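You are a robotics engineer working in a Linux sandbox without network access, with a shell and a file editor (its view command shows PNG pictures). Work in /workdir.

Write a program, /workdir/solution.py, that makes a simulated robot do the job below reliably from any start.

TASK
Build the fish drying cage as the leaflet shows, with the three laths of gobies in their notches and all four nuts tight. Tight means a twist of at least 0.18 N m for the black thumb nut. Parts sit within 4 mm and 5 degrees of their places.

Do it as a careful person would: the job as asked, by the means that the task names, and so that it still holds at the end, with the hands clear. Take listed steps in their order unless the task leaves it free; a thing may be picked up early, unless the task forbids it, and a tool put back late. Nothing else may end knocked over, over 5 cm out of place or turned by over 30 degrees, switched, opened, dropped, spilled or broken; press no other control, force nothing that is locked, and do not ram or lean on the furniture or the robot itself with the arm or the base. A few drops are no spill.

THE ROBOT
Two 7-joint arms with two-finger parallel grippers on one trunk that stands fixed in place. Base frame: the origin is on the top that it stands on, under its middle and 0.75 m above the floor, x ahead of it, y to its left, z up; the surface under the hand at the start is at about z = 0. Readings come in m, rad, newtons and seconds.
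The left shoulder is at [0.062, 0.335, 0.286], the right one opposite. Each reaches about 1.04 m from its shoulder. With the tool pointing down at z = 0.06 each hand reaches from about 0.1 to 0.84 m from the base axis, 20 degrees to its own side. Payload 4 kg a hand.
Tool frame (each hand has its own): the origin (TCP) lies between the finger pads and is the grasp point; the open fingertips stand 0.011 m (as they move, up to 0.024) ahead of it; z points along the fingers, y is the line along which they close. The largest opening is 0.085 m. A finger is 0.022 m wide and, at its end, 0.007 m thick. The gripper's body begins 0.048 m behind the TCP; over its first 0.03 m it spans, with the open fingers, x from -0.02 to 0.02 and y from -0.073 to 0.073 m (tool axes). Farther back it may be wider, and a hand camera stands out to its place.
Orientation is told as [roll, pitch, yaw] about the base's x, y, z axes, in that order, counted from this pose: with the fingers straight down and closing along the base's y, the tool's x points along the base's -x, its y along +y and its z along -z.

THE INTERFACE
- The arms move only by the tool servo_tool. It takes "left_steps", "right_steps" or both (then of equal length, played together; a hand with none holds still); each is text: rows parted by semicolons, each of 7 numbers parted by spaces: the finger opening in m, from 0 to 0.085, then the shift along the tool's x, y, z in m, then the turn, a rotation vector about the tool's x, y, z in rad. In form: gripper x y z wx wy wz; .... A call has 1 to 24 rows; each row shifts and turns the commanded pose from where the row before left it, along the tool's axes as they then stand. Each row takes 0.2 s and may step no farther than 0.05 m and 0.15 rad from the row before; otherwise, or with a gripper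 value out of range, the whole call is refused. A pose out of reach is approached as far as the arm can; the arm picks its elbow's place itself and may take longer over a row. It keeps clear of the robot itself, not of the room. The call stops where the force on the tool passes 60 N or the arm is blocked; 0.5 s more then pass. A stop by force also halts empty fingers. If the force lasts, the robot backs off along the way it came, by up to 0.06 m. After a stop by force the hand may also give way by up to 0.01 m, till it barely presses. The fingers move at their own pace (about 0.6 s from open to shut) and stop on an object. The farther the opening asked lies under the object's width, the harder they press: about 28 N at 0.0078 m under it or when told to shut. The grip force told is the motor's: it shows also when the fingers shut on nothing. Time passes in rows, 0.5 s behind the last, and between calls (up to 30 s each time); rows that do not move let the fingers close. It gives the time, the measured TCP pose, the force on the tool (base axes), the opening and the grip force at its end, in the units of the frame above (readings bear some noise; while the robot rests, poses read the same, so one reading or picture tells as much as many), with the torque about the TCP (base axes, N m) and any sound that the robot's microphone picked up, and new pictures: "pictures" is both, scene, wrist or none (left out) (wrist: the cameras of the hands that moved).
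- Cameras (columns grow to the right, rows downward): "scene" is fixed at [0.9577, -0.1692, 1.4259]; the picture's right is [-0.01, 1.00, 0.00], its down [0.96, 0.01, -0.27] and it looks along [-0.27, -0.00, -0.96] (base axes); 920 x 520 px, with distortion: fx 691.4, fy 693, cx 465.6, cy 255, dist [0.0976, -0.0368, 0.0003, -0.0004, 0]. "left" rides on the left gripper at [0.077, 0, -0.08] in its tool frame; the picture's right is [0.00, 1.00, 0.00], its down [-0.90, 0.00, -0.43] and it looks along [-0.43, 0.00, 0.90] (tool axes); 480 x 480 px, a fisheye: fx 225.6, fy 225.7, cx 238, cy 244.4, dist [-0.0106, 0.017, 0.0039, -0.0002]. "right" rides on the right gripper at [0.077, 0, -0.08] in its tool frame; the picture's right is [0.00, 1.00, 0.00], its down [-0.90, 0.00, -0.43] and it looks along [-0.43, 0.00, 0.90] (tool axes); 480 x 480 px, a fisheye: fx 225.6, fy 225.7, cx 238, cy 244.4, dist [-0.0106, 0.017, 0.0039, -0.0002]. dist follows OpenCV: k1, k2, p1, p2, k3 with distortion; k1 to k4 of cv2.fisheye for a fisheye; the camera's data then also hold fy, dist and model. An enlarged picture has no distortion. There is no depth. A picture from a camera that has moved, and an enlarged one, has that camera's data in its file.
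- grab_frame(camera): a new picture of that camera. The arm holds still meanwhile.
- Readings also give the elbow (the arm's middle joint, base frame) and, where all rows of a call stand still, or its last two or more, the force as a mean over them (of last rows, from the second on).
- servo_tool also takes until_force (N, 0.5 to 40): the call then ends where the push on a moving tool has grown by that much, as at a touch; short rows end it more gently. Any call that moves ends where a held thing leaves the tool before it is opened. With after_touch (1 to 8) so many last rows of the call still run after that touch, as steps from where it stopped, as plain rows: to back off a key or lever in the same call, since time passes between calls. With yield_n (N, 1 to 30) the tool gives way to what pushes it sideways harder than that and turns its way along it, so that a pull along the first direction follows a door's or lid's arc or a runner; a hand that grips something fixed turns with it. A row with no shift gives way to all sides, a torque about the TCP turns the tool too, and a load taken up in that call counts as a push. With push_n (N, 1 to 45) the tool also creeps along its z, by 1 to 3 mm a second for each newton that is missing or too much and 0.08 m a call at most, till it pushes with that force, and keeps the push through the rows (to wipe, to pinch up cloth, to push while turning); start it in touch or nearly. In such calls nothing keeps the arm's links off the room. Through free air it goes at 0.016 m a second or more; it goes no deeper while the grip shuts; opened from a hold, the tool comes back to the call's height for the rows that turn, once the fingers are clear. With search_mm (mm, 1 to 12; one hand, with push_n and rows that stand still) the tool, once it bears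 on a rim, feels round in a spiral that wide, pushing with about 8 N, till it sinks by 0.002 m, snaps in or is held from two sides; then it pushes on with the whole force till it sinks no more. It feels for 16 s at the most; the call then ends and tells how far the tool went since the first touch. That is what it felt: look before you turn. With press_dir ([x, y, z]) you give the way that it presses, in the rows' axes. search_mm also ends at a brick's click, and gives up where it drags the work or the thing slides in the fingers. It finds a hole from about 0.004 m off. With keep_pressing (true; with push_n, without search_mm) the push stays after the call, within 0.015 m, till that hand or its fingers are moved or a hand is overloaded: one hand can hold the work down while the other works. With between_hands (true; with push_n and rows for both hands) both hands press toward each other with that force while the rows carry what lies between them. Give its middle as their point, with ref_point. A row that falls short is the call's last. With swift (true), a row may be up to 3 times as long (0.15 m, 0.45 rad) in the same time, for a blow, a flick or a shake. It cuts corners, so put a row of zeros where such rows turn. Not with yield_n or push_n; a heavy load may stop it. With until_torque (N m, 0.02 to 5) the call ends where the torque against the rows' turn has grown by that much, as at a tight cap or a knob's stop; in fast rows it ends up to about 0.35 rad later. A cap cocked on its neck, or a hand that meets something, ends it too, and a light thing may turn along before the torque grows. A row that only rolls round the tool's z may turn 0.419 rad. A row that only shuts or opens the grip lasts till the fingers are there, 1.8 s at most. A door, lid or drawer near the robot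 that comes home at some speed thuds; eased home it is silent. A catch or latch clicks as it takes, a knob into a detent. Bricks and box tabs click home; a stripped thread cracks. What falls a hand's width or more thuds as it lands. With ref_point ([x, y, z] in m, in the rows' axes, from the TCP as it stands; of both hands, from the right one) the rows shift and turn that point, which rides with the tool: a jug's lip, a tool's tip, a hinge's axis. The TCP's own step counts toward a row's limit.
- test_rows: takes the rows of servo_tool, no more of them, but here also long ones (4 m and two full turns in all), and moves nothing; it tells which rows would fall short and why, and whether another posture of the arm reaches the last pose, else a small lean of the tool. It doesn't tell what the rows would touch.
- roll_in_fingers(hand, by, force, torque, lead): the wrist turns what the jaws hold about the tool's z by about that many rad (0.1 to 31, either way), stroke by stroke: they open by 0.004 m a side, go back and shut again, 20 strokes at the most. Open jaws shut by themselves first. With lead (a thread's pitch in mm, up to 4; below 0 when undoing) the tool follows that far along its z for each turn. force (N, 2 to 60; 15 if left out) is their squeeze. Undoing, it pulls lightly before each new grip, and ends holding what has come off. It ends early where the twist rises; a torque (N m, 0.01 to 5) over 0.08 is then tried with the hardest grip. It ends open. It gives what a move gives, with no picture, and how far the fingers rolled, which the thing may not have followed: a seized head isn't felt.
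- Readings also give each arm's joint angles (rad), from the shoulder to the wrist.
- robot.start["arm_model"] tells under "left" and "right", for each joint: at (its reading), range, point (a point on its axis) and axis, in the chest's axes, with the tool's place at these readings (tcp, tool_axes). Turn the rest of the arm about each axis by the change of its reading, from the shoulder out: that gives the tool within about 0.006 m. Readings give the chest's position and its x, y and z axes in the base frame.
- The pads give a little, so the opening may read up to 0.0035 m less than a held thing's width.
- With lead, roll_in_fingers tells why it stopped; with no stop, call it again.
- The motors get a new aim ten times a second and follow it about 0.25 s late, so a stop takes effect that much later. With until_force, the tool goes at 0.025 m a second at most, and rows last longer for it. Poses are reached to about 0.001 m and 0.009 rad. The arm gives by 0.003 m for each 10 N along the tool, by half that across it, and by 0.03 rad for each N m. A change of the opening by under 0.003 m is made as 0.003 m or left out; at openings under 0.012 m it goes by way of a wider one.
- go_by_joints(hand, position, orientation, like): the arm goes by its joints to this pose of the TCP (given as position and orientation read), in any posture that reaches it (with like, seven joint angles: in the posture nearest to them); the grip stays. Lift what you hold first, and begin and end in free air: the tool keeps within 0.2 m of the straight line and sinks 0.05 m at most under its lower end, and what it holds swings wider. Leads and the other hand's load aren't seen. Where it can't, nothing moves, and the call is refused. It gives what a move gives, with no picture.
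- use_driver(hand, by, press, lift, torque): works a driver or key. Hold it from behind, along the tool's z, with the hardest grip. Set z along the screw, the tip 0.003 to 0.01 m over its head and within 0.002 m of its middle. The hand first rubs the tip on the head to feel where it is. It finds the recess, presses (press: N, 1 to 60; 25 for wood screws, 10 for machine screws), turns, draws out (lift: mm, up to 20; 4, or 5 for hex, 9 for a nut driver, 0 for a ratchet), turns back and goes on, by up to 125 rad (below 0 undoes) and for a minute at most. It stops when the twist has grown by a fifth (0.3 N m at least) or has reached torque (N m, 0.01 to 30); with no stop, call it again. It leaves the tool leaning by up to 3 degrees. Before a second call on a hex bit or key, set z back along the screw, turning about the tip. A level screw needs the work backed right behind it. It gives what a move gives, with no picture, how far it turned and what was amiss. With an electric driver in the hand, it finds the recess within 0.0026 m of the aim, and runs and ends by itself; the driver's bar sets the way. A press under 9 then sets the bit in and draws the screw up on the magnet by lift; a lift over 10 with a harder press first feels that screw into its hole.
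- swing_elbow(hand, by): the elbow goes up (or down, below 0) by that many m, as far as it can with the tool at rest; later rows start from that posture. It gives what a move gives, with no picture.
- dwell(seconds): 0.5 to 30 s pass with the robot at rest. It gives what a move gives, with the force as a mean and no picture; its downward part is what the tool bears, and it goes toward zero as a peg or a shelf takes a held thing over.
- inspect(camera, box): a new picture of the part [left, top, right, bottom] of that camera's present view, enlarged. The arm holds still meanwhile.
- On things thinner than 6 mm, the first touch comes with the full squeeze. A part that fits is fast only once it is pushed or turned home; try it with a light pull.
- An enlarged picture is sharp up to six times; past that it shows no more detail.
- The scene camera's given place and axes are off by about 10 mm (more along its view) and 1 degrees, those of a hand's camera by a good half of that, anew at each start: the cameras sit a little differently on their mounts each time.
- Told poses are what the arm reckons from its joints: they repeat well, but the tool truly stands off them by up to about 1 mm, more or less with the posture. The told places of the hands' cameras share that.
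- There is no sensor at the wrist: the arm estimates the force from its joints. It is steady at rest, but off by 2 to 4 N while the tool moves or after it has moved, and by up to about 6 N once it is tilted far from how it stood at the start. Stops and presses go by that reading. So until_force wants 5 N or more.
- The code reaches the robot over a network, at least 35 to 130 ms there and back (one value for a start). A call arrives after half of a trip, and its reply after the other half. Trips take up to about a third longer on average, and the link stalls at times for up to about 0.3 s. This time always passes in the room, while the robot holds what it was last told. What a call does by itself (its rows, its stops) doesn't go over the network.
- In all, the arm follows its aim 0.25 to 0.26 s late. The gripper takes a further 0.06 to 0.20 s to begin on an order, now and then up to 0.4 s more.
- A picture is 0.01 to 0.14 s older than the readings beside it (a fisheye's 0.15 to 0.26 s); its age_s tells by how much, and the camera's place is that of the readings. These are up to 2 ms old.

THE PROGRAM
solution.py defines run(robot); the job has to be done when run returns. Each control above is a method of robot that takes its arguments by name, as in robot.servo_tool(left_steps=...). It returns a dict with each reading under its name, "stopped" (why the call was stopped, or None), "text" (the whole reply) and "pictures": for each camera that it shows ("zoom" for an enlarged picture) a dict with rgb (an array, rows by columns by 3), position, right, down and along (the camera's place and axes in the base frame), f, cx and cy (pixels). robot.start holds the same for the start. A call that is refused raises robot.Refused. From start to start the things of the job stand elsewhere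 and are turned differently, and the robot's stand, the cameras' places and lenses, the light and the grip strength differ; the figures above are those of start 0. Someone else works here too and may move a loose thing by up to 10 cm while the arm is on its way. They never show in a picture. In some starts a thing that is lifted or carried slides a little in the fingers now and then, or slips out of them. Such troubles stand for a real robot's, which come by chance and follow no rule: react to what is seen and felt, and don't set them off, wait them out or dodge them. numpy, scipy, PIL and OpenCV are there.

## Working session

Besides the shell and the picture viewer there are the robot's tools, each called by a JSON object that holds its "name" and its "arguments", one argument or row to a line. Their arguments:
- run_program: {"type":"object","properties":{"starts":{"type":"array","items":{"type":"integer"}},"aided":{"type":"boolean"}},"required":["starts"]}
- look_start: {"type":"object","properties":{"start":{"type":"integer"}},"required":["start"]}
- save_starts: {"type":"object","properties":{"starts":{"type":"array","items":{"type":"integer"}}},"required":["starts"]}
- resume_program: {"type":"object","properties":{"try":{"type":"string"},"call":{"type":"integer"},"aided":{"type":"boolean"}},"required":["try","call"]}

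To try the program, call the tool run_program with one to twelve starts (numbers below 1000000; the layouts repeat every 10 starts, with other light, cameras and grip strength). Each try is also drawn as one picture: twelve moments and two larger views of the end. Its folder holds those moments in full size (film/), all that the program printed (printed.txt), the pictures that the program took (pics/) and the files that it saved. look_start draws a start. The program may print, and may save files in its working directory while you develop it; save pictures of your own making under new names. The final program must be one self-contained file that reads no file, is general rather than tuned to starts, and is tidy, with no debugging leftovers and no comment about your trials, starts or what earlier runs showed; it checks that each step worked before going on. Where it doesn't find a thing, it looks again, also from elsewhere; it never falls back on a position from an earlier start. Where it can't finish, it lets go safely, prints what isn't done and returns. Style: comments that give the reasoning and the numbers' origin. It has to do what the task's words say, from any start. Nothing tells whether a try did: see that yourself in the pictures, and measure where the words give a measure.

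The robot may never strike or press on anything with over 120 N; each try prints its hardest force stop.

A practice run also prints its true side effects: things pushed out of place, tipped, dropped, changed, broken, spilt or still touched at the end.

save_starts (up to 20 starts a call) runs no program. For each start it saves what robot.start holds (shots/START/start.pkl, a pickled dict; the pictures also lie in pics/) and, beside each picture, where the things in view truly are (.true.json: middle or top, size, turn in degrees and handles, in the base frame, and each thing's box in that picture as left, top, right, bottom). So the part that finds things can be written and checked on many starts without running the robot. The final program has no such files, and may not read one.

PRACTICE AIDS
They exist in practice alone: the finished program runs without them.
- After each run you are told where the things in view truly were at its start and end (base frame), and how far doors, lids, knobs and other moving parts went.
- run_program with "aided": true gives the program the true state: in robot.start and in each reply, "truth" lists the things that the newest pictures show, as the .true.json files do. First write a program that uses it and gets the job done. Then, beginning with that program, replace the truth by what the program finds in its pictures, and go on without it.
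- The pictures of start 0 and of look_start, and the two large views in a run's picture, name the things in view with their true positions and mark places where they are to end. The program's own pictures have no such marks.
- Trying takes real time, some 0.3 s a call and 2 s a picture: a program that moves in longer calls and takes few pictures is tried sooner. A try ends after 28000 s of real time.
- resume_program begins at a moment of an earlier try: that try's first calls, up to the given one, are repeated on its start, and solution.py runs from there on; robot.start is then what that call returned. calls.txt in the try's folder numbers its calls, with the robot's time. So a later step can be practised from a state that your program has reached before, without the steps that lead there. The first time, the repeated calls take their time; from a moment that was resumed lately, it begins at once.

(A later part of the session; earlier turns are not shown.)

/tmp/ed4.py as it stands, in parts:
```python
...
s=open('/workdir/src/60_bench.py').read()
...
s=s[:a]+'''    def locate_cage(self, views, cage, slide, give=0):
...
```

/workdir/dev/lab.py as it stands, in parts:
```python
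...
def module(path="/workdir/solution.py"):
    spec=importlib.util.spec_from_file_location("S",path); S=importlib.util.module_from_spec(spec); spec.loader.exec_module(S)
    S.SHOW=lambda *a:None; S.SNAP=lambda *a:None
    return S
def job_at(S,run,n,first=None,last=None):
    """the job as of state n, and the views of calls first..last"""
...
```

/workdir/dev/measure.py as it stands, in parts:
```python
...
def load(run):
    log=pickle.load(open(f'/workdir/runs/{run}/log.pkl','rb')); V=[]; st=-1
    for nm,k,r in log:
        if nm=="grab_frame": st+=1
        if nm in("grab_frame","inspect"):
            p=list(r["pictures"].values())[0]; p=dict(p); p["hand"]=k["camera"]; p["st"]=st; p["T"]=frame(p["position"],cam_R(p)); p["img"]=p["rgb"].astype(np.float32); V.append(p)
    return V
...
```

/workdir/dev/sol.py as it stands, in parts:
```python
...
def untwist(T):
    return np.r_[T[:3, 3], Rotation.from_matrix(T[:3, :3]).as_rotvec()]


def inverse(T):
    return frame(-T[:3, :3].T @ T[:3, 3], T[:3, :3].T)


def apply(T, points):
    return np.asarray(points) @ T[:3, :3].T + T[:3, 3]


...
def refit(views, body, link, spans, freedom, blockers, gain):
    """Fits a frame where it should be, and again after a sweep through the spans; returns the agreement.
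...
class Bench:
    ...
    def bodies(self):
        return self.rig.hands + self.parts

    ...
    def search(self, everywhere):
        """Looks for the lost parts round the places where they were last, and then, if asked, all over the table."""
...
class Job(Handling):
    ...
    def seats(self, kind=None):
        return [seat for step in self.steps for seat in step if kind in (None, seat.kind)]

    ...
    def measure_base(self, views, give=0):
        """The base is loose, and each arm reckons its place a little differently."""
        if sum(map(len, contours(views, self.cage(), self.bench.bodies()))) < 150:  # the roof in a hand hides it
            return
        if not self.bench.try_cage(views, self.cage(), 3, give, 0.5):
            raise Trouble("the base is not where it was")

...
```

{"name": "run_program", "arguments": {
  "starts": [201,202,211,209,212,213,214,215,216,217],
  "aided": true
}}

```text
start 201: the program ran to its end; ended at 2026 s after 946 calls; force stops 0; side effects: none; picture: runs/037_start201/film.png
truly, at the start (base frame, m): grooved post middle [0.608, -0.08, 0.076], turned 90.0 degrees; grooved post middle [0.608, -0.01, 0.076], turned 180.0 degrees; grooved post middle [0.608, 0.06, 0.076], turned 90.0 degrees; grooved post middle [0.608, 0.13, 0.076], turned 180.0 degrees; long gauze panel middle [0.424, -0.265, 0.074], turned 90.0 degrees; long gauze panel middle [0.499, -0.265, 0.074], turned 90.0 degrees; short gauze panel middle [0.572, -0.245, 0.075], turned 90.0 degrees; short gauze panel middle [0.647, -0.245, 0.075], turned 90.0 degrees; lath of gobies middle [0.675, 0.31, 0.07], turned 180.0 degrees; lath of gobies middle [0.63, 0.31, 0.07], turned 180.0 degrees; lath of gobies middle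 [0.585, 0.31, 0.07], turned 180.0 degrees; cage roof middle [0.46, 0.31, 0.025], turned 90.0 degrees; black thumb nut middle [0.67, -0.08, 0.016], turned 90.0 degrees; black thumb nut middle [0.67, -0.01, 0.016], turned 90.0 degrees; black thumb nut middle [0.67, 0.06, 0.016], turned 90.0 degrees; black thumb nut middle [0.67, 0.13, 0.016], turned 90.0 degrees
truly, at the end (base frame, m): grooved post middle [0.537, -0.074, 0.095], turned 91.0 degrees; grooved post middle [0.407, -0.075, 0.095], turned 0.0 degrees; grooved post middle [0.537, 0.126, 0.095], turned 180.0 degrees; long gauze panel middle [0.536, 0.026, 0.095], turned 90.0 degrees; short gauze panel middle [0.471, 0.125, 0.095], turned 0.0 degrees; short gauze panel middle [0.471, -0.075, 0.095], turned 0.0 degrees; lath of gobies middle [0.47, -0.028, 0.107], turned -90.0 degrees; lath of gobies middle [0.47, 0.025, 0.107], turned -89.0 degrees; cage roof middle [0.473, 0.025, 0.179], turned 90.0 degrees; black thumb nut middle [0.408, -0.075, 0.18], turned 57.0 degrees; black thumb nut middle [0.538, -0.075, 0.18], turned 56.0 degrees; black thumb nut middle [0.407, 0.125, 0.18], turned 57.0 degrees; black thumb nut middle [0.537, 0.125, 0.18], turned 5.0 degrees; scrap tray middle [0.565, -0.645, 0.014], turned 90.0 degrees; fish drying cage leaflet middle [0.247, 0.331, 0.133], turned 93.0 degrees; hand seamer leaflet middle [0.291, -0.875, 0.133], turned 90.0 degrees
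The cage is built and all four nuts are tight.
real s 3221 cpu 291 {'servo_tool': 1086, 'go_by_joints': 11, 'grab_frame': 270, 'inspect': 190, 'roll_in_fingers': 1104, 'swing_elbow': 2} calls 947

start 202: the program ran to its end; ended at 1869 s after 869 calls; force stops 0; side effects: none; picture: runs/037_start202/film.png
truly, at the start (base frame, m): grooved post middle [0.608, -0.08, 0.076], turned 90.0 degrees; grooved post middle [0.608, -0.01, 0.076], turned 180.0 degrees; grooved post middle [0.608, 0.06, 0.076], turned 90.0 degrees; grooved post middle [0.608, 0.13, 0.076], turned 180.0 degrees; long gauze panel middle [0.424, -0.265, 0.074], turned 90.0 degrees; long gauze panel middle [0.499, -0.265, 0.074], turned 90.0 degrees; short gauze panel middle [0.572, -0.245, 0.075], turned 90.0 degrees; short gauze panel middle [0.647, -0.245, 0.075], turned 90.0 degrees; lath of gobies middle [0.675, 0.31, 0.07], turned 180.0 degrees; lath of gobies middle [0.63, 0.31, 0.07], turned 180.0 degrees; lath of gobies middle [0.585, 0.31, 0.07], turned 180.0 degrees; cage roof middle [0.46, 0.31, 0.025], turned 90.0 degrees; black thumb nut middle [0.67, -0.08, 0.016], turned 90.0 degrees; black thumb nut middle [0.67, -0.01, 0.016], turned 90.0 degrees; black thumb nut middle [0.67, 0.06, 0.016], turned 90.0 degrees; black thumb nut middle [0.67, 0.13, 0.016], turned 90.0 degrees
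truly, at the end (base frame, m): grooved post middle [0.538, -0.075, 0.095], turned 90.0 degrees; grooved post middle [0.408, -0.075, 0.095], turned 1.0 degrees; grooved post middle [0.537, 0.126, 0.095], turned -178.0 degrees; long gauze panel middle [0.538, 0.025, 0.095], turned 90.0 degrees; short gauze panel middle [0.472, 0.125, 0.095], turned 0.0 degrees; short gauze panel middle [0.473, -0.075, 0.095], turned 0.0 degrees; lath of gobies middle [0.473, -0.03, 0.107], turned -90.0 degrees; lath of gobies middle [0.472, 0.025, 0.107], turned -90.0 degrees; cage roof middle [0.472, 0.024, 0.179], turned 90.0 degrees; black thumb nut middle [0.538, -0.074, 0.18], turned 59.0 degrees; black thumb nut middle [0.408, -0.075, 0.18], turned 58.0 degrees; black thumb nut middle [0.537, 0.126, 0.18], turned 55.0 degrees; black thumb nut middle [0.407, 0.125, 0.18], turned 6.0 degrees; scrap tray middle [0.565, -0.645, 0.014], turned 90.0 degrees; hand seamer leaflet middle [0.291, -0.875, 0.133], turned 90.0 degrees; fish drying cage leaflet middle [0.236, 0.261, 0.133], turned 85.0 degrees
The cage is built and all four nuts are tight.
real s 2982 cpu 250 {'servo_tool': 950, 'go_by_joints': 11, 'grab_frame': 254, 'inspect': 172, 'roll_in_fingers': 1096, 'swing_elbow': 2} calls 870

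start 211: the program ran to its end; ended at 1818 s after 833 calls; force stops 0; side effects: none; picture: runs/037_start211/film.png
truly, at the start (base frame, m): grooved post middle [0.608, -0.08, 0.076], turned 90.0 degrees; grooved post middle [0.608, -0.01, 0.076], turned 180.0 degrees; grooved post middle [0.608, 0.06, 0.076], turned 90.0 degrees; grooved post middle [0.608, 0.13, 0.076], turned 180.0 degrees; long gauze panel middle [0.424, -0.265, 0.074], turned 90.0 degrees; long gauze panel middle [0.499, -0.265, 0.074], turned 90.0 degrees; short gauze panel middle [0.572, -0.245, 0.075], turned 90.0 degrees; short gauze panel middle [0.647, -0.245, 0.075], turned 90.0 degrees; lath of gobies middle [0.675, 0.31, 0.07], turned 180.0 degrees; lath of gobies middle [0.63, 0.31, 0.07], turned 180.0 degrees; lath of gobies middle [0.585, 0.31, 0.07], turned 180.0 degrees; cage roof middle [0.46, 0.31, 0.025], turned 90.0 degrees; black thumb nut middle [0.67, -0.08, 0.016], turned 90.0 degrees; black thumb nut middle [0.67, -0.01, 0.016], turned 90.0 degrees; black thumb nut middle [0.67, 0.06, 0.016], turned 90.0 degrees; black thumb nut middle [0.67, 0.13, 0.016], turned 90.0 degrees
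truly, at the end (base frame, m): grooved post middle [0.537, -0.074, 0.095], turned 90.0 degrees; grooved post middle [0.407, -0.073, 0.095], turned 0.0 degrees; grooved post middle [0.538, 0.126, 0.095], turned 179.0 degrees; long gauze panel middle [0.538, 0.025, 0.095], turned 90.0 degrees; short gauze panel middle [0.472, -0.073, 0.095], turned -1.0 degrees; short gauze panel middle [0.473, 0.126, 0.095], turned -1.0 degrees; lath of gobies middle [0.472, -0.029, 0.107], turned -90.0 degrees; lath of gobies middle [0.473, 0.026, 0.107], turned -90.0 degrees; cage roof middle [0.472, 0.026, 0.179], turned 90.0 degrees; black thumb nut middle [0.407, -0.074, 0.18], turned 51.0 degrees; black thumb nut middle [0.537, -0.074, 0.18], turned 58.0 degrees; black thumb nut middle [0.538, 0.126, 0.18], turned 55.0 degrees; black thumb nut middle [0.408, 0.126, 0.18], turned -4.0 degrees; scrap tray middle [0.565, -0.645, 0.014], turned 90.0 degrees; fish drying cage leaflet middle [0.247, 0.331, 0.133], turned 93.0 degrees; hand seamer leaflet middle [0.291, -0.875, 0.133], turned 90.0 degrees
The cage is built and all four nuts are tight.
real s 3055 cpu 240 {'servo_tool': 1003, 'go_by_joints': 14, 'grab_frame': 237, 'inspect': 167, 'swing_elbow': 5, 'roll_in_fingers': 1136} calls 834

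start 209: the program ran to its end; ended at 1732 s after 907 calls; force stops 0; side effects: none; picture: runs/037_start209/film.png
truly, at the start (base frame, m): grooved post middle [0.608, -0.28, 0.076], turned 90.0 degrees; grooved post middle [0.608, -0.21, 0.076], turned 180.0 degrees; grooved post middle [0.608, -0.14, 0.076], turned 90.0 degrees; grooved post middle [0.608, -0.07, 0.076], turned 180.0 degrees; long gauze panel middle [0.424, -0.465, 0.074], turned 90.0 degrees; long gauze panel middle [0.499, -0.465, 0.074], turned 90.0 degrees; short gauze panel middle [0.572, -0.445, 0.075], turned 90.0 degrees; short gauze panel middle [0.647, -0.445, 0.075], turned 90.0 degrees; lath of gobies middle [0.675, 0.11, 0.07], turned 180.0 degrees; lath of gobies middle [0.63, 0.11, 0.07], turned 180.0 degrees; lath of gobies middle [0.585, 0.11, 0.07], turned 180.0 degrees; cage roof middle [0.46, 0.11, 0.025], turned 90.0 degrees; black thumb nut middle [0.67, -0.28, 0.016], turned 90.0 degrees; black thumb nut middle [0.67, -0.21, 0.016], turned 90.0 degrees; black thumb nut middle [0.67, -0.14, 0.016], turned 90.0 degrees; black thumb nut middle [0.67, -0.07, 0.016], turned 90.0 degrees
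truly, at the end (base frame, m): grooved post middle [0.538, -0.274, 0.096], turned 91.0 degrees; grooved post middle [0.538, -0.075, 0.095], turned 179.0 degrees; grooved post middle [0.409, -0.275, 0.096], turned 0.0 degrees; grooved post middle [0.408, -0.074, 0.095], turned -90.0 degrees; long gauze panel middle [0.408, -0.176, 0.094], turned -90.0 degrees; long gauze panel middle [0.538, -0.175, 0.095], turned -90.0 degrees; short gauze panel middle [0.473, -0.274, 0.095], turned -180.0 degrees; short gauze panel middle [0.473, -0.074, 0.095], turned 180.0 degrees; lath of gobies middle [0.471, -0.232, 0.114], turned -89.0 degrees; lath of gobies middle [0.473, -0.175, 0.107], turned 91.0 degrees; lath of gobies middle [0.475, -0.121, 0.107], turned -89.0 degrees; cage roof middle [0.472, -0.174, 0.182], turned 90.0 degrees; black thumb nut middle [0.409, -0.074, 0.18], turned -111.0 degrees; black thumb nut middle [0.408, -0.274, 0.184], turned 163.0 degrees; black thumb nut middle [0.538, -0.275, 0.184], turned 175.0 degrees; black thumb nut middle [0.539, -0.075, 0.18], turned -173.0 degrees
Setback: the lath slipped out of the right hand
The cage is built and all four nuts are tight.
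real s 2906 cpu 298 {'servo_tool': 1060, 'go_by_joints': 12, 'grab_frame': 263, 'inspect': 194, 'roll_in_fingers': 806, 'swing_elbow': 3} calls 908

start 212: the program ran to its end; ended at 1935 s after 876 calls; force stops 0; side effects: none; picture: runs/037_start212/film.png
truly, at the start (base frame, m): grooved post middle [0.608, -0.08, 0.076], turned 90.0 degrees; grooved post middle [0.608, -0.01, 0.076], turned 180.0 degrees; grooved post middle [0.608, 0.06, 0.076], turned 90.0 degrees; grooved post middle [0.608, 0.13, 0.076], turned 180.0 degrees; long gauze panel middle [0.424, -0.265, 0.074], turned 90.0 degrees; long gauze panel middle [0.499, -0.265, 0.074], turned 90.0 degrees; short gauze panel middle [0.572, -0.245, 0.075], turned 90.0 degrees; short gauze panel middle [0.647, -0.245, 0.075], turned 90.0 degrees; lath of gobies middle [0.675, 0.31, 0.07], turned 180.0 degrees; lath of gobies middle [0.63, 0.31, 0.07], turned 180.0 degrees; lath of gobies middle [0.585, 0.31, 0.07], turned 180.0 degrees; cage roof middle [0.46, 0.31, 0.025], turned 90.0 degrees; black thumb nut middle [0.67, -0.08, 0.016], turned 90.0 degrees; black thumb nut middle [0.67, -0.01, 0.016], turned 90.0 degrees; black thumb nut middle [0.67, 0.06, 0.016], turned 90.0 degrees; black thumb nut middle [0.67, 0.13, 0.016], turned 90.0 degrees
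truly, at the end (base frame, m): grooved post middle [0.537, -0.074, 0.095], turned 92.0 degrees; grooved post middle [0.407, -0.075, 0.095], turned 0.0 degrees; grooved post middle [0.536, 0.126, 0.095], turned 179.0 degrees; long gauze panel middle [0.536, 0.025, 0.095], turned 90.0 degrees; short gauze panel middle [0.471, -0.074, 0.095], turned 0.0 degrees; short gauze panel middle [0.471, 0.126, 0.095], turned 0.0 degrees; lath of gobies middle [0.471, -0.03, 0.107], turned -89.0 degrees; lath of gobies middle [0.47, 0.079, 0.107], turned -89.0 degrees; lath of gobies middle [0.472, 0.025, 0.107], turned -90.0 degrees; cage roof middle [0.472, 0.026, 0.179], turned 90.0 degrees; black thumb nut middle [0.407, -0.074, 0.18], turned 59.0 degrees; black thumb nut middle [0.537, -0.074, 0.18], turned 54.0 degrees; black thumb nut middle [0.537, 0.126, 0.18], turned 52.0 degrees; black thumb nut middle [0.407, 0.126, 0.18], turned 4.0 degrees; scrap tray middle [0.565, -0.645, 0.014], turned 90.0 degrees; hand seamer leaflet middle [0.291, -0.875, 0.133], turned 90.0 degrees
The cage is built and all four nuts are tight.
real s 3078 cpu 243 {'servo_tool': 1000, 'go_by_joints': 12, 'grab_frame': 270, 'inspect': 188, 'roll_in_fingers': 1098, 'swing_elbow': 2} calls 877

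start 213: the program ran to its end; ended at 2487 s after 1214 calls; force stops 0; side effects: none; picture: runs/037_start213/film.png
truly, at the start (base frame, m): grooved post middle [0.608, -0.28, 0.076], turned 90.0 degrees; grooved post middle [0.608, -0.21, 0.076], turned 180.0 degrees; grooved post middle [0.608, -0.14, 0.076], turned 90.0 degrees; grooved post middle [0.608, -0.07, 0.076], turned 180.0 degrees; long gauze panel middle [0.423, -0.465, 0.074], turned 90.0 degrees; long gauze panel middle [0.498, -0.465, 0.074], turned 90.0 degrees; short gauze panel middle [0.572, -0.445, 0.075], turned 90.0 degrees; short gauze panel middle [0.647, -0.445, 0.075], turned 90.0 degrees; lath of gobies middle [0.675, 0.11, 0.07], turned 180.0 degrees; lath of gobies middle [0.63, 0.11, 0.07], turned 180.0 degrees; lath of gobies middle [0.585, 0.11, 0.07], turned 180.0 degrees; cage roof middle [0.46, 0.11, 0.025], turned 90.0 degrees; black thumb nut middle [0.67, -0.28, 0.016], turned 90.0 degrees; black thumb nut middle [0.67, -0.21, 0.016], turned 90.0 degrees; black thumb nut middle [0.67, -0.14, 0.016], turned 90.0 degrees; black thumb nut middle [0.67, -0.07, 0.016], turned 90.0 degrees
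truly, at the end (base frame, m): grooved post middle [0.535, -0.279, 0.095], turned 88.0 degrees; grooved post middle [0.541, -0.079, 0.095], turned 178.0 degrees; grooved post middle [0.406, -0.274, 0.095], turned 0.0 degrees; grooved post middle [0.412, -0.075, 0.095], turned -93.0 degrees; long gauze panel middle [0.408, -0.174, 0.095], turned -92.0 degrees; long gauze panel middle [0.538, -0.179, 0.095], turned -92.0 degrees; short gauze panel middle [0.476, -0.077, 0.095], turned 179.0 degrees; short gauze panel middle [0.471, -0.276, 0.095], turned 177.0 degrees; lath of gobies middle [0.471, -0.231, 0.107], turned 88.0 degrees; lath of gobies middle [0.472, -0.177, 0.107], turned 88.0 degrees; lath of gobies middle [0.474, -0.122, 0.107], turned -92.0 degrees; cage roof middle [0.474, -0.176, 0.179], turned 88.0 degrees; black thumb nut middle [0.541, -0.078, 0.18], turned 107.0 degrees; black thumb nut middle [0.411, -0.075, 0.18], turned 107.0 degrees; black thumb nut middle [0.406, -0.275, 0.18], turned 53.0 degrees; black thumb nut middle [0.536, -0.278, 0.18], turned 8.0 degrees
Setback: the long panel slipped out of the right hand
The cage is built and all four nuts are tight.
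real s 3963 cpu 390 {'servo_tool': 1599, 'go_by_joints': 13, 'grab_frame': 357, 'inspect': 242, 'swing_elbow': 6, 'roll_in_fingers': 1118} calls 1215

start 214: the program ran to its end; ended at 1919 s after 887 calls; force stops 0; side effects: none; picture: runs/037_start214/film.png
truly, at the start (base frame, m): grooved post middle [0.608, -0.28, 0.076], turned 90.0 degrees; grooved post middle [0.608, -0.21, 0.076], turned 180.0 degrees; grooved post middle [0.608, -0.14, 0.076], turned 90.0 degrees; grooved post middle [0.608, -0.07, 0.076], turned 180.0 degrees; long gauze panel middle [0.423, -0.465, 0.074], turned 90.0 degrees; long gauze panel middle [0.498, -0.465, 0.074], turned 90.0 degrees; short gauze panel middle [0.572, -0.445, 0.075], turned 90.0 degrees; short gauze panel middle [0.647, -0.445, 0.075], turned 90.0 degrees; lath of gobies middle [0.675, 0.11, 0.07], turned 180.0 degrees; lath of gobies middle [0.63, 0.11, 0.07], turned 180.0 degrees; lath of gobies middle [0.585, 0.11, 0.07], turned 180.0 degrees; cage roof middle [0.46, 0.11, 0.025], turned 90.0 degrees; black thumb nut middle [0.67, -0.28, 0.016], turned 90.0 degrees; black thumb nut middle [0.67, -0.21, 0.016], turned 90.0 degrees; black thumb nut middle [0.67, -0.14, 0.016], turned 90.0 degrees; black thumb nut middle [0.67, -0.07, 0.016], turned 90.0 degrees
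truly, at the end (base frame, m): grooved post middle [0.536, -0.275, 0.095], turned 89.0 degrees; grooved post middle [0.539, -0.076, 0.095], turned 178.0 degrees; grooved post middle [0.407, -0.273, 0.095], turned 1.0 degrees; grooved post middle [0.409, -0.074, 0.095], turned -91.0 degrees; long gauze panel middle [0.537, -0.176, 0.095], turned -91.0 degrees; long gauze panel middle [0.407, -0.173, 0.095], turned -91.0 degrees; short gauze panel middle [0.473, -0.074, 0.095], turned 179.0 degrees; short gauze panel middle [0.471, -0.274, 0.095], turned 178.0 degrees; lath of gobies middle [0.47, -0.228, 0.107], turned 89.0 degrees; lath of gobies middle [0.472, -0.174, 0.107], turned 89.0 degrees; lath of gobies middle [0.472, -0.119, 0.107], turned -91.0 degrees; cage roof middle [0.474, -0.174, 0.179], turned 89.0 degrees; black thumb nut middle [0.407, -0.274, 0.18], turned 58.0 degrees; black thumb nut middle [0.537, -0.276, 0.18], turned 59.0 degrees; black thumb nut middle [0.41, -0.074, 0.18], turned 107.0 degrees; black thumb nut middle [0.54, -0.076, 0.18], turned 42.0 degrees
The cage is built and all four nuts are tight.
real s 2975 cpu 254 {'servo_tool': 1005, 'go_by_joints': 10, 'grab_frame': 284, 'inspect': 195, 'roll_in_fingers': 992, 'swing_elbow': 2} calls 888

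start 215: the program ran to its end; ended at 1922 s after 883 calls; force stops 0; side effects: none; picture: runs/037_start215/film.png
truly, at the start (base frame, m): grooved post middle [0.608, -0.28, 0.076], turned 90.0 degrees; grooved post middle [0.608, -0.21, 0.076], turned 180.0 degrees; grooved post middle [0.608, -0.14, 0.076], turned 90.0 degrees; grooved post middle [0.608, -0.07, 0.076], turned 180.0 degrees; long gauze panel middle [0.424, -0.465, 0.074], turned 90.0 degrees; long gauze panel middle [0.499, -0.465, 0.074], turned 90.0 degrees; short gauze panel middle [0.572, -0.445, 0.075], turned 90.0 degrees; short gauze panel middle [0.647, -0.445, 0.075], turned 90.0 degrees; lath of gobies middle [0.675, 0.11, 0.07], turned 180.0 degrees; lath of gobies middle [0.63, 0.11, 0.07], turned 180.0 degrees; lath of gobies middle [0.585, 0.11, 0.07], turned 180.0 degrees; cage roof middle [0.46, 0.11, 0.025], turned 90.0 degrees; black thumb nut middle [0.67, -0.28, 0.016], turned 90.0 degrees; black thumb nut middle [0.67, -0.21, 0.016], turned 90.0 degrees; black thumb nut middle [0.67, -0.14, 0.016], turned 90.0 degrees; black thumb nut middle [0.67, -0.07, 0.016], turned 90.0 degrees
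truly, at the end (base frame, m): grooved post middle [0.536, -0.275, 0.095], turned 88.0 degrees; grooved post middle [0.538, -0.075, 0.095], turned 180.0 degrees; grooved post middle [0.407, -0.274, 0.095], turned 1.0 degrees; grooved post middle [0.408, -0.074, 0.095], turned -90.0 degrees; long gauze panel middle [0.408, -0.173, 0.095], turned -90.0 degrees; long gauze panel middle [0.537, -0.174, 0.095], turned -90.0 degrees; short gauze panel middle [0.473, -0.074, 0.095], turned 180.0 degrees; short gauze panel middle [0.472, -0.274, 0.095], turned 180.0 degrees; lath of gobies middle [0.472, -0.174, 0.107], turned -90.0 degrees; lath of gobies middle [0.473, -0.228, 0.107], turned 90.0 degrees; lath of gobies middle [0.473, -0.119, 0.107], turned -91.0 degrees; cage roof middle [0.472, -0.174, 0.179], turned 90.0 degrees; black thumb nut middle [0.407, -0.275, 0.18], turned 56.0 degrees; black thumb nut middle [0.538, -0.075, 0.18], turned 100.0 degrees; black thumb nut middle [0.537, -0.275, 0.18], turned 58.0 degrees; black thumb nut middle [0.408, -0.075, 0.18], turned 55.0 degrees
The cage is built and all four nuts are tight.
real s 3048 cpu 243 {'servo_tool': 1031, 'go_by_joints': 11, 'grab_frame': 276, 'inspect': 195, 'roll_in_fingers': 1045, 'swing_elbow': 3} calls 884

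start 216: the program ran to its end; ended at 1892 s after 841 calls; force stops 0; side effects: none; picture: runs/037_start216/film.png
truly, at the start (base frame, m): grooved post middle [0.608, -0.08, 0.076], turned 90.0 degrees; grooved post middle [0.608, -0.01, 0.076], turned 180.0 degrees; grooved post middle [0.608, 0.06, 0.076], turned 90.0 degrees; grooved post middle [0.608, 0.13, 0.076], turned 180.0 degrees; long gauze panel middle [0.424, -0.265, 0.074], turned 90.0 degrees; long gauze panel middle [0.499, -0.265, 0.074], turned 90.0 degrees; short gauze panel middle [0.572, -0.245, 0.075], turned 90.0 degrees; short gauze panel middle [0.647, -0.245, 0.075], turned 90.0 degrees; lath of gobies middle [0.675, 0.31, 0.07], turned 180.0 degrees; lath of gobies middle [0.63, 0.31, 0.07], turned 180.0 degrees; lath of gobies middle [0.585, 0.31, 0.07], turned 180.0 degrees; cage roof middle [0.46, 0.31, 0.025], turned 90.0 degrees; black thumb nut middle [0.67, -0.08, 0.016], turned 90.0 degrees; black thumb nut middle [0.67, -0.01, 0.016], turned 90.0 degrees; black thumb nut middle [0.67, 0.06, 0.016], turned 90.0 degrees; black thumb nut middle [0.67, 0.13, 0.016], turned 90.0 degrees
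truly, at the end (base frame, m): grooved post middle [0.538, -0.075, 0.095], turned 89.0 degrees; grooved post middle [0.408, -0.075, 0.095], turned -1.0 degrees; grooved post middle [0.537, 0.125, 0.095], turned -179.0 degrees; long gauze panel middle [0.537, 0.025, 0.095], turned 90.0 degrees; short gauze panel middle [0.472, 0.125, 0.095], turned -1.0 degrees; short gauze panel middle [0.473, -0.075, 0.095], turned 0.0 degrees; lath of gobies middle [0.472, -0.031, 0.107], turned -89.0 degrees; lath of gobies middle [0.471, 0.024, 0.107], turned -89.0 degrees; cage roof middle [0.473, 0.024, 0.179], turned 90.0 degrees; black thumb nut middle [0.408, -0.075, 0.18], turned 57.0 degrees; black thumb nut middle [0.538, -0.075, 0.18], turned 52.0 degrees; black thumb nut middle [0.537, 0.125, 0.18], turned 49.0 degrees; black thumb nut middle [0.407, 0.125, 0.18], turned 1.0 degrees; scrap tray middle [0.565, -0.645, 0.014], turned 90.0 degrees; fish drying cage leaflet middle [0.245, 0.327, 0.133], turned 92.0 degrees; hand seamer leaflet middle [0.291, -0.875, 0.133], turned 90.0 degrees
The cage is built and all four nuts are tight.
real s 3137 cpu 244 {'servo_tool': 1033, 'go_by_joints': 14, 'grab_frame': 266, 'inspect': 187, 'roll_in_fingers': 1136, 'swing_elbow': 1} calls 842

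start 217: the program ran to its end; ended at 2114 s after 988 calls; force stops 0; side effects: none; picture: runs/037_start217/film.png
truly, at the start (base frame, m): grooved post middle [0.608, -0.08, 0.076], turned 90.0 degrees; grooved post middle [0.608, -0.01, 0.076], turned 180.0 degrees; grooved post middle [0.608, 0.06, 0.076], turned 90.0 degrees; grooved post middle [0.608, 0.13, 0.076], turned 180.0 degrees; long gauze panel middle [0.424, -0.265, 0.074], turned 90.0 degrees; long gauze panel middle [0.499, -0.265, 0.074], turned 90.0 degrees; short gauze panel middle [0.572, -0.245, 0.075], turned 90.0 degrees; short gauze panel middle [0.647, -0.245, 0.075], turned 90.0 degrees; lath of gobies middle [0.675, 0.31, 0.07], turned 180.0 degrees; lath of gobies middle [0.63, 0.31, 0.07], turned 180.0 degrees; lath of gobies middle [0.585, 0.31, 0.07], turned 180.0 degrees; cage roof middle [0.46, 0.31, 0.025], turned 90.0 degrees; black thumb nut middle [0.67, -0.08, 0.016], turned 90.0 degrees; black thumb nut middle [0.67, -0.01, 0.016], turned 90.0 degrees; black thumb nut middle [0.67, 0.06, 0.016], turned 90.0 degrees; black thumb nut middle [0.67, 0.13, 0.016], turned 90.0 degrees
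truly, at the end (base frame, m): grooved post middle [0.537, -0.075, 0.095], turned 89.0 degrees; grooved post middle [0.407, -0.075, 0.095], turned -1.0 degrees; grooved post middle [0.537, 0.125, 0.095], turned -180.0 degrees; long gauze panel middle [0.537, 0.024, 0.095], turned 90.0 degrees; short gauze panel middle [0.472, 0.125, 0.095], turned 0.0 degrees; short gauze panel middle [0.472, -0.076, 0.095], turned 0.0 degrees; lath of gobies middle [0.472, 0.024, 0.107], turned -90.0 degrees; lath of gobies middle [0.472, -0.03, 0.107], turned -90.0 degrees; cage roof middle [0.473, 0.025, 0.179], turned -90.0 degrees; black thumb nut middle [0.407, -0.074, 0.18], turned 57.0 degrees; black thumb nut middle [0.537, -0.075, 0.18], turned 39.0 degrees; black thumb nut middle [0.408, 0.126, 0.18], turned -156.0 degrees; black thumb nut middle [0.538, 0.125, 0.18], turned 14.0 degrees; scrap tray middle [0.565, -0.645, 0.014], turned 90.0 degrees; fish drying cage leaflet middle [0.24, 0.336, 0.133], turned 86.0 degrees; hand seamer leaflet middle [0.291, -0.875, 0.133], turned 90.0 degrees
Setback: the lath does not sit
Setback: the roof has been moved
The cage is built and all four nuts are tight.
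real s 3371 cpu 324 {'servo_tool': 1098, 'go_by_joints': 12, 'grab_frame': 292, 'inspect': 212, 'swing_elbow': 6, 'roll_in_fingers': 1136} calls 989
```

```bash
cd /workdir; grep -an "SETBACK\|placed\|== state\|peck\|home\|levelled\|close \|guess" runs/037_start209/notes.txt | sed -n '/pick lath/,$p;/state/,$p' | awk 'NR>32' | cut -c1-170 | head -70
```

```text
195:   home True [-0.3  0.2  0.1 -0.3 -0.4  0.2] [ 0.5 -1.   0.4]
196:== state 346 t 429.3 inspect
199:#353    placed long panel share 0.89 [-0.7  0.2 -0.   4.1 -2.8  5.2]
200:== state 353 t 434.1 fill
215:#380    peck False [-0.6  0.4 -7.8 -0.1 -3.9  0.9] [ 0.5 -0.6 -1.4]
218:   home False [-0.9 -0.3 -0.1 -2.1 -2.   2.9] [-0.1 -0.9  5.6]
219:== state 388 t 487.6 inspect
222:#395    placed long panel share 0.93 [-0.7  0.3  0.4  4.2 -4.8  3.3]
223:== state 395 t 492.4 fill
238:#421    peck False [-0.7 -0.1 -8.4  1.5 -3.6  4.2] [-0.8  0.6  0.2]
239:   home False [-0.9  0.2 -0.7  1.5  4.4  5.2] [-1.2  0.   1.8]
240:== state 425 t 537.8 inspect
243:#432    placed lath share 0.98 [ -1.1  -0.3   0.   17.4 -10.3   5.7]
244:== state 432 t 542.4 fill
258:#456    peck False [-0.2  0.3 -8.3  4.   0.9  2.4] [ 0.6 -0.2 -2.4]
260:   home True [0.1 0.2 0.3 4.  0.9 2.4] [ 0.4  0.2 -0.8]
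261:== state 460 t 587.6 inspect
264:#467    placed lath share 0.98 [-0.6  0.9  0.4 21.5  4.3  4.7]
265:== state 467 t 592.2 fill
274:SETBACK #483 the lath slipped out of the right hand
275:== state 485 t 616.6 recover
279:#502 guess lath 0.95 [692.5 109.6 114.2]
283:#518 close lath 0.94 (array([693.3, 110. ,  70.5]), 1)
291:== state 534 t 722.9 fill
307:#562    peck False [ 0.8  0.4 -8.3 -5.   0.9  1.5] [-0.2 -0.3 -0.4]
308:   home False [ 0.6  0.4 -0.6 -3.1 -1.1  2.8] [ 0.  -0.4  3.2]
309:== state 566 t 793.6 inspect
312:#573    placed lath share 0.89 [  3.1   0.2   2.7  11.2 -23.1  16.4]
313:== state 573 t 798.2 square
316:#582    placed post share 0.98 [-0.7 -0.2 -0.3  3.9  1.4 -3.6]
317:== state 582 t 815.5 square
320:#590    placed post share 0.95 [ 0.3  0.2  0.2 -1.   0.2 -2. ]
321:== state 590 t 827.9 square
324:#598    placed post share 0.96 [ 0.4  0.3  0.3  0.8 -0.2 27.3]
325:== state 598 t 838.6 square
328:#606    placed post share 0.96 [  0.1  -0.2   0.2   0.7  -0.  -18.7]
329:== state 606 t 848.2 fill
345:#651    peck False [-0.5  0.4 -8.4 -3.   2.4 -0.7] [-0.6  0.6 -4. ]
347:   home True [-0.2 -0.2  3.6  0.1  3.4 -0.7] [-0.6 -0.9 -1.8]
348:== state 655 t 903.1 inspect
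351:#665    placed roof share 0.97 [-0.3  0.4  1.5 26.6  1.2 -2. ]
352:== state 665 t 907.9 fill
367:#689    peck False [ 0.2  0.6 -8.1 -0.3 -2.   4.6] [ 0.4 -0.7 -1.1]
377:== state 698 t 1128.4 inspect
380:#704    placed nut share 0.89 [ 0.   0.3  0.3 -0.  -0.  -0. ]
381:== state 704 t 1134.1 fill
397:#730    peck False [ 0.2 -0.4 -7.9  1.9  3.1  1.1] [-0.9 -1.3 -1.2]
403:== state 737 t 1222.7 inspect
408:#748    placed nut share 0.90 [ 0.2 -0.8  3.5  0.   0.  -0. ]
409:== state 748 t 1235.9 fill
429:#780    peck True [ 0.  -0.2 -3.5 -0.2  2.5 -3.4] [-2.6 -1.1 -1.2]
435:== state 787 t 1340.9 inspect
438:#793    placed nut share 0.88 [ 0.2 -0.4  1.9  0.   0.   0. ]
439:== state 793 t 1346.6 fill
454:#817    peck False [ 0.  -0.6 -5.6 -4.   0.1  5.1] [-2.3 -1.7  2.5]
464:== state 826 t 1555.4 inspect
467:#832    placed nut share 0.90 [ 0.1  0.5 -0.3  0.   0.   0. ]
468:== state 832 t 1559.9 tighten
477:#850    placed nut share 0.90 [ 0.4  0.7 -0.6 -0.  -0.  -0. ]
478:== state 850 t 1592.2 tighten
487:#868    placed nut share 0.88 [-0.4 -0.4  2.1  0.   0.1 -0. ]
488:== state 868 t 1645.8 tighten
497:#886    placed nut share 0.89 [-0.1 -0.5  1.5 -0.   0.1 -0. ]
498:== state 886 t 1677.9 tighten
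507:#904    placed nut share 0.90 [ 0.2  0.5 -1.   0.   0.1  0. ]
```

```bash
cd /workdir && sed -n '291,312p' runs/037_start209/notes.txt | cut -c1-200; ls runs/037_start209/v05[3-9]*; python3 - <<'E'
import pickle,numpy as np
np.set_printoptions(precision=1,suppress=True)
log=pickle.load(open('runs/037_start209/log.pkl','rb'))
last=None
for i in range(534,670):
    n,k,r=log[i]
    T=[x for x in r.get('truth') or [] if 'lath' in x['name'] and (x['centre'][1]<-0.2 or x['centre'][2]>0.11 or x['centre'][0]>0.6)]
    if T:
        v=np.array(T[0]['centre'])*1e3
        if last is None or np.abs(v-last).max()>0.3: print(i,n,v,np.array(T[0]['size'])*1e3,T[0].get('turn'), np.array(r.get('right_position',[0]))*1e3)
        last=v
print(T[0] if T else '')
E
```

```text
== state 534 t 722.9 fill
plan 
#542 pick lath left share 0.94 moved [-0.3 -0.1 -0.5  2.1  1.8 -0.1] [692.6 109.7 114.5]
   miss [-2.5 -1.7  0.9 -2.   0.  -5.8]
   miss [-0.5  0.9 -0.6 -2.  -0.1 -5.7]
   there 0.82 91
   opening 8.0 27.0 [-1.6 -0.3 -0.8]
   refit 0.95 0.95 [-0.4 -0.1 -0.  -0.7  0.   3.4] [-0.4 -0.1 -0.  -0.7  0.   3.4]
#551    held share 0.95 [ 0.2  0.   0.6  0.  -1.3  0. ] -> [-0.3 -0.1  0.6 -0.7 -1.2  3.4]
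   refit 0.96 0.99 [-0.1 -0.   0.1 -0.  -0.1  0.1] [-0.4 -0.1  8.4  0.  -0.3  0.1]
   refit 0.99 0.99 [ 0.  -0.1 -1.4 -0.2  0.3  0.3] [ 0.  -0.1 -1.4 -0.2  0.3  0.3]
#555 far share 0.99 [-0.7 -0.2  7.7 -0.9 -1.2  3.8] [-0.5 -0.1 -2.1]
   base 0.83 [ 473.2 -174.9   27.8] 1567
   base 0.85 [ 473.  -174.9   27.8] 1568
   miss [-2.3 -2.1 -1.2  0.4 -5.9  1.1]
   miss [ 0.4 -0.4 -1.1 -4.3  1.1  1.2]
#562    peck False [ 0.8  0.4 -8.3 -5.   0.9  1.5] [-0.2 -0.3 -0.4]
   home False [ 0.6  0.4 -0.6 -3.1 -1.1  2.8] [ 0.  -0.4  3.2]
== state 566 t 793.6 inspect
   base 0.84 [ 473.1 -174.9   27.6] 1569
   refit 0.75 0.89 [  1.9   0.1   1.5  14.  -19.   -1. ] [  2.5   0.7   2.7  10.3 -23.1  14. ]
#573    placed lath share 0.89 [  3.1   0.2   2.7  11.2 -23.1  16.4]
runs/037_start209/v0542_pick.jpg
runs/037_start209/v0551_held.jpg
runs/037_start209/v0555_far.jpg
runs/037_start209/v0558_hover.jpg
runs/037_start209/v0573_placed.jpg
runs/037_start209/v0582_placed.jpg
runs/037_start209/v0590_placed.jpg
runs/037_start209/v0598_placed.jpg
534 inspect [692. 109.  70.] [ 25. 148. 106.] None [0.]
548 servo_tool [692. 110.  70.] [ 25. 148. 106.] None [ 419.8 -579.5  330.4]
552 servo_tool [691. 110. 105.] [ 25. 148. 106.] None [ 419.8 -579.5  330.4]
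553 servo_tool [ 474. -228.  262.] [ 25. 148. 106.] None [ 419.7 -579.5  330.4]
556 servo_tool [ 472. -227.  144.] [ 25. 148. 106.] None [ 419.7 -579.5  330.4]
559 grab_frame [ 472. -227.  145.] [ 25. 148. 106.] None [0.]
560 servo_tool [ 470. -229.  144.] [ 25. 148. 106.] None [ 419.8 -579.5  330.4]
562 servo_tool [ 470. -229.  122.] [ 25. 148. 106.] None [ 419.8 -579.5  330.4]
563 servo_tool [ 470. -230.  114.] [ 25. 148. 106.] None [ 419.7 -579.5  330.4]
564 servo_tool [ 468. -230.  111.] [ 25. 148. 106.] None [ 419.8 -579.5  330.4]
652 servo_tool [ 470. -230.  112.] [ 25. 148. 106.] None [ 473.2 -174.5  201.4]
653 servo_tool [ 468. -229.  111.] [ 25. 148. 106.] None [ 473.1 -174.5  201.3]
{'name': 'lath of gobies', 'centre': [0.468, -0.229, 0.111], 'size': [0.025, 0.148, 0.106], 'yaw': -90.0, 'tilt': 3, 'foot_top_z': [0.054, 0.168]}
```

```bash
cd /workdir && cat dev/lab.py | head -90; python3 - <<'E'
import glob,re,numpy as np,collections
np.set_printoptions(precision=1,suppress=True,linewidth=200)
D=collections.defaultdict(list)
for f in sorted(glob.glob('runs/0[1-3]*/notes.txt')):
    if int(f[5:8])<16: continue
    L=open(f,errors='ignore').read().split('\n')
    for i,l in enumerate(L):
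        m=re.search(r'#(\d+) +placed (.*?) share ([\d.]+) \[(.*?)\]',l)
        if m:
            v=np.array(re.findall(r'-?[\d.]+(?:e[-+]\d+)?',m.group(4)),float)
            bad=any('SETBACK' in x for x in L[i+1:i+2])
            D[m.group(2)].append((f[5:-10],int(m.group(1)),float(m.group(3)),v,bad))
R={'lath':(74,4),'roof':(122,87),'long panel':(93,0),'short panel':(58,0),'post':(12,12),'nut':(0,0)}
for k,v in D.items():
    a,b=R[k]
    h=np.array([x[3][2]+(abs(x[3][4])*a+abs(x[3][3])*b)/1e3 for x in v])
    ok=np.array([not x[4] for x in v])
    print(k,len(v),'top lift pct',np.percentile(h[ok],[50,90,99,100]),'share pct',np.percentile([x[2] for x in v if not x[4]],[1,10,50])*100)
    for j in np.argsort(-h)[:14 if k=='lath' else 5]: print('    ',v[j],round(h[j],1))
E
```

```text
"""dev: load the current sources, a state and the views of a run"""
import sys; sys.path.insert(0,'/workdir/dev')
from replay import *
import importlib.util, os
def module(path="/workdir/solution.py"):
    spec=importlib.util.spec_from_file_location("S",path); S=importlib.util.module_from_spec(spec); spec.loader.exec_module(S)
    S.SHOW=lambda *a:None; S.SNAP=lambda *a:None
    return S
def job_at(S,run,n,first=None,last=None):
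    """the job as of state n, and the views of calls first..last"""
    rp=Replay(run); job=S.Job(rp); S._load(job,pickle.load(open(f'/workdir/runs/{run}/state{n:04d}.pkl','rb')))
    V={}; rig=job.rig
    if first:
        rp.i=first-3
        for name,k,r in rp.log[first-2:last+1]:
            if "refused" in r: rp.i+=1; continue
            r=rig.call(name,**k)
            if name in("grab_frame","inspect") and k["camera"]!="scene" and rp.i>=first:
                V[rp.i]=rig.view(rig.hands[k["camera"]=="right"],list(r["pictures"].values())[0])
    return job,V
post 479 top lift pct [0.2 0.5 1.1 1.9] share pct [90. 93. 96.]
     ('023_start104', 113, 0.85, array([-0.4,  0.5,  1.8,  2.3,  3. , -4.2]), False) 1.9
     ('017_start61', 493, 0.98, array([ 0. , -0. ,  1.2, -0.5,  3.1, -3.6]), False) 1.2
     ('017_start68', 492, 0.97, array([-0.3,  0. ,  1.2, -0.4,  1.6, 25. ]), False) 1.2
     ('018_start78', 557, 0.94, array([-0.9, -0. ,  1.1, -0.5,  5.5, 40.4]), False) 1.2
     ('020_start64', 572, 0.96, array([ -0.4,   0.6,   1.1,  -1.3,   2.4, -41.2]), False) 1.1
short panel 121 top lift pct [0.5 1.  1.5 1.7] share pct [86. 89. 93.]
     ('020_start32', 273, 0.91, array([ 0.2, -0.1,  1.2,  1.2, -7.8,  3.3]), False) 1.7
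     ('018_start76', 267, 0.92, array([-1.8, -0.2,  1.4,  3.5, -2.1, -0.1]), False) 1.5
     ('019_start92', 352, 0.92, array([  1. ,  -0.1,   0.8,   1.6, -12.1,  -5.3]), False) 1.5
     ('018_start81', 271, 0.94, array([-0.8,  0.1,  1.4,  3.8, -0.9, -2.1]), False) 1.5
     ('017_start62', 263, 0.95, array([-0.2, -0.3,  1.1, -0. , -5.3, -6.3]), False) 1.4
long panel 111 top lift pct [0.7 1.5 2.2 2.4] share pct [82.1 85.  91. ]
     ('019_start94', 509, 0.91, array([  1.9,   0.1,   1.1,   5.5, -14.4,  -3.1]), False) 2.4
     ('017_start64', 375, 0.91, array([ 1.7,  0.3,  1.3,  7. , -9.8, -0.2]), False) 2.2
     ('018_start78', 413, 0.94, array([  1.2,  -0.2,   1.2,   4.8, -10.6,   0.2]), False) 2.2
     ('023_start102', 507, 0.9, array([ 0.2, -0.1,  1.4, -5.8,  5.2, -0. ]), False) 1.9
     ('019_start89', 456, 0.92, array([  0.8,   0. ,   0.8,   6.7, -11.1,  -2.4]), False) 1.8
lath 157 top lift pct [0.6 1.1 2.  4.5] share pct [88.5 93.  97. ]
     ('019_start92', 570, 0.95, array([ 0.9,  1.9,  5.9, 23.2, 75.8,  6.3]), True) 11.6
     ('032_start106', 148, 0.96, array([  0.6,   1.3,   5.1,  14.9, -65.9,   5.4]), True) 10.0
     ('037_start217', 483, 0.95, array([ -0.9,   1.6,   4.4,  23.4, -65.9,   7.4]), True) 9.4
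     ('020_start40', 528, 0.96, array([ 0.5,  0.9,  4.3, 17.9, 66.6, 13.1]), True) 9.3
     ('023_start102', 880, 0.96, array([  0.6,  -0.6,   4. ,   8.4, -66.1,  -6.2]), True) 8.9
     ('032_start106', 206, 0.97, array([  2.4,   0.8,   3.9,  18.9, -60.4,  -7.1]), True) 8.4
     ('019_start92', 626, 0.94, array([  1.3,   0.7,   4.5,  12.3, -43.6,   1.8]), True) 7.8
     ('023_start102', 936, 0.96, array([ -0.7,  -0.2,   3. ,  10.7, -44.4,   2.6]), True) 6.3
     ('037_start209', 573, 0.89, array([  3.1,   0.2,   2.7,  11.2, -23.1,  16.4]), False) 4.5
     ('032_start106', 112, 0.96, array([ 1.1,  0.3,  1.4, 16.5, -7.4, -3.9]), False) 2.0
     ('019_start86', 555, 0.95, array([  0.4,  -0.1,   0.9,  15.4, -13.7,  -8.7]), False) 2.0
     ('019_start92', 754, 0.97, array([  0.7,   0.8,   0.9,  19.1, -10.3,   3.3]), False) 1.7
     ('023_start100', 717, 0.97, array([ -0.5,   0.3,   1.1, -18.8,   7.2,   3.4]), False) 1.7
     ('019_start86', 631, 0.97, array([  0.8,  -0.2,   0.7,  14.2, -10.6, -14.1]), False) 1.5
roof 35 top lift pct [0.5 0.8 2.9 4. ] share pct [94. 95. 96.]
     ('037_start209', 665, 0.97, array([-0.3,  0.4,  1.5, 26.6,  1.2, -2. ]), False) 4.0
     ('023_start100', 849, 0.96, array([ 0.3, -0.2,  0.3, -4.4,  2. ,  3. ]), False) 0.9
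     ('018_start79', 606, 0.97, array([ 0.4, -0.1,  0.2, -2.7,  3.7,  2.3]), False) 0.9
     ('020_start64', 633, 0.98, array([-0. ,  0.1, -0. , -6. ,  2.8,  0.4]), False) 0.9
     ('018_start83', 603, 0.96, array([ 0.1, -0.1,  0.2, -5.1, -1.4,  0.6]), False) 0.8
nut 232 top lift pct [0.6 1.1 6.8 7.1] share pct [82.3 85.  87. ]
     ('023_start100', 948, 0.89, array([ 0.1, -0.2,  7.1,  0.1,  0. ,  0. ]), False) 7.1
     ('019_start86', 867, 0.86, array([-0.4,  0.2,  7. , -0.1,  0. ,  0. ]), False) 7.0
     ('023_start101', 833, 0.87, array([ 0.1, -0. ,  6.9,  0. ,  0.1, -0. ]), False) 6.9
     ('023_start101', 973, 0.89, array([-0.4,  0. ,  6.7,  0. ,  0. , -0. ]), False) 6.7
     ('019_start92', 878, 0.88, array([-0.8, -0.7,  6.5,  0. , -0. , -0. ]), False) 6.5
```

```bash
cd /workdir && cat src/*.py dev/hook.py > dev/sol.py && cat > dev/t30.py <<'E'
from lab import *
import re,glob
S=module('/workdir/dev/sol.py'); np.set_printoptions(precision=1,suppress=True,linewidth=200)
cases=[]
for run in sys.argv[1:]:
  for f in sorted(glob.glob(f'/workdir/runs/{run}*/notes.txt')):
    st=None
    for l in open(f,errors='ignore'):
        m=re.match(r'== state (\d+) t \S+ inspect',l)
        if m: st=int(m.group(1))
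        m=re.search(r'#(\d+) +placed lath',l)
        if m: cases.append((f.split('/')[-2],st,int(m.group(1))))
for run,a,b in cases:
    job,V=job_at(S,run,a,a+1,b); views=list(V.values()); bench=job.bench
    seat=[s for s in job.seats() if s.plan and not s.plan.seen][0]; plan=seat.plan; part=plan.part
    job.measure_base(views,give=1); P=part.pose; out=[]
    for spans in ((2.5,2.5,9,0,80,30),(6,2,9,0,80,20)):
        part.pose=P
        sh=S.refit(views,part,part,spans,np.array((1.5,1.5,1,8,8,15)),bench.bodies(),0.04)
        T=S.inverse(seat.nominal@plan.variant)@part.pose
        out.append('%.2f %s lift %.1f'%(sh,S.untwist(T)*1e3,(S.apply(T,part.shape.corners)-part.shape.corners)[:,2].max()*1e3))
    print(run[4:],b,' | '.join(out),flush=True)
E
cd dev && time python3 t30.py 037_start209 037_start217 037_start201 037_start213 020_start40
```

```text
start209 432 0.98 [ -1.1  -0.3   0.   17.4 -10.3   5.7] lift 1.0 | 0.98 [ -1.1  -0.3   0.   17.4 -10.3   5.7] lift 1.0
start209 467 0.98 [-0.6  0.9  0.4 21.5  4.3  4.7] lift 1.0 | 0.98 [-0.6  0.9  0.4 21.5  4.3  4.7] lift 1.0
start209 573 0.89 [  3.1   0.2   2.7  11.2 -23.1  16.4] lift 4.6 | 0.97 [  2.6  -0.1   3.6  16.3 -49.7   9.3] lift 7.6
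start217 445 0.96 [-0.3  0.3 -0.1 22.9 -0.1 -6.7] lift 0.2 | 0.96 [-0.3  0.3 -0.1 22.9 -0.1 -6.7] lift 0.2
start217 483 0.95 [ -0.9   1.6   4.4  23.4 -65.9   7.4] lift 9.8 | 0.95 [ -0.9   1.6   4.4  23.4 -66.    7.3] lift 9.8
start217 539 0.97 [-0.6  0.9 -0.1 21.5 -1.9 -4.7] lift 0.3 | 0.97 [-0.6  0.9 -0.1 21.5 -1.9 -4.7] lift 0.3
start217 577 0.94 [ 0.4  1.2 -0.1 23.7 -3.1 -4.7] lift 0.4 | 0.94 [ 0.4  1.2 -0.1 23.7 -3.1 -4.7] lift 0.4
start201 530 0.92 [ 2.   1.3 -0.4 21.6  3.4  8.2] lift 0.1 | 0.92 [ 2.   1.3 -0.4 21.6  3.4  8.2] lift 0.1
start201 568 0.96 [ 1.8  1.3 -0.3 18.  -6.9 10.3] lift 0.4 | 0.96 [ 1.8  1.3 -0.3 18.  -6.9 10.3] lift 0.4
start201 608 0.94 [ 1.7 -1.5 -0.2 13.8 -5.9  2.3] lift 0.4 | 0.94 [ 1.7 -1.5 -0.2 13.8 -5.9  2.3] lift 0.4
start213 801 0.98 [ 1.3  0.9 -0.2 28.3  0.9 -8.2] lift 0.2 | 0.98 [ 1.3  0.9 -0.2 28.3  0.9 -8.2] lift 0.2
start213 840 0.96 [ -1.4  -1.9   0.2  20.    5.2 -14.7] lift 0.8 | 0.96 [ -1.4  -1.9   0.2  20.    5.2 -14.7] lift 0.8
start213 882 0.98 [ -1.2   0.1   0.4  17.3  -0.2 -12.5] lift 0.6 | 0.98 [ -1.2   0.1   0.4  17.3  -0.2 -12.5] lift 0.6
start40 450 0.97 [ 0.8  1.6 -0.1 21.1 -3.3  1.5] lift 0.4 | 0.97 [ 0.8  1.6 -0.1 21.1 -3.3  1.5] lift 0.4
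start40 489 0.97 [-0.5 -1.1  0.3 18.6  0.7  2.7] lift 0.6 | 0.97 [-0.5 -1.1  0.3 18.6  0.7  2.7] lift 0.6
start40 528 0.96 [ 0.6  0.6  4.8 19.3 60.9 11.3] lift 9.8 | 0.96 [ 0.6  0.6  4.8 19.3 60.9 11.3] lift 9.8
start40 587 0.98 [  0.3  -0.5  -0.1 -17.1   2.9  -4.5] lift 0.4 | 0.98 [  0.3  -0.5  -0.1 -17.1   2.9  -4.5] lift 0.4
real	1m19.691s
user	1m28.187s
sys	0m1.249s
```

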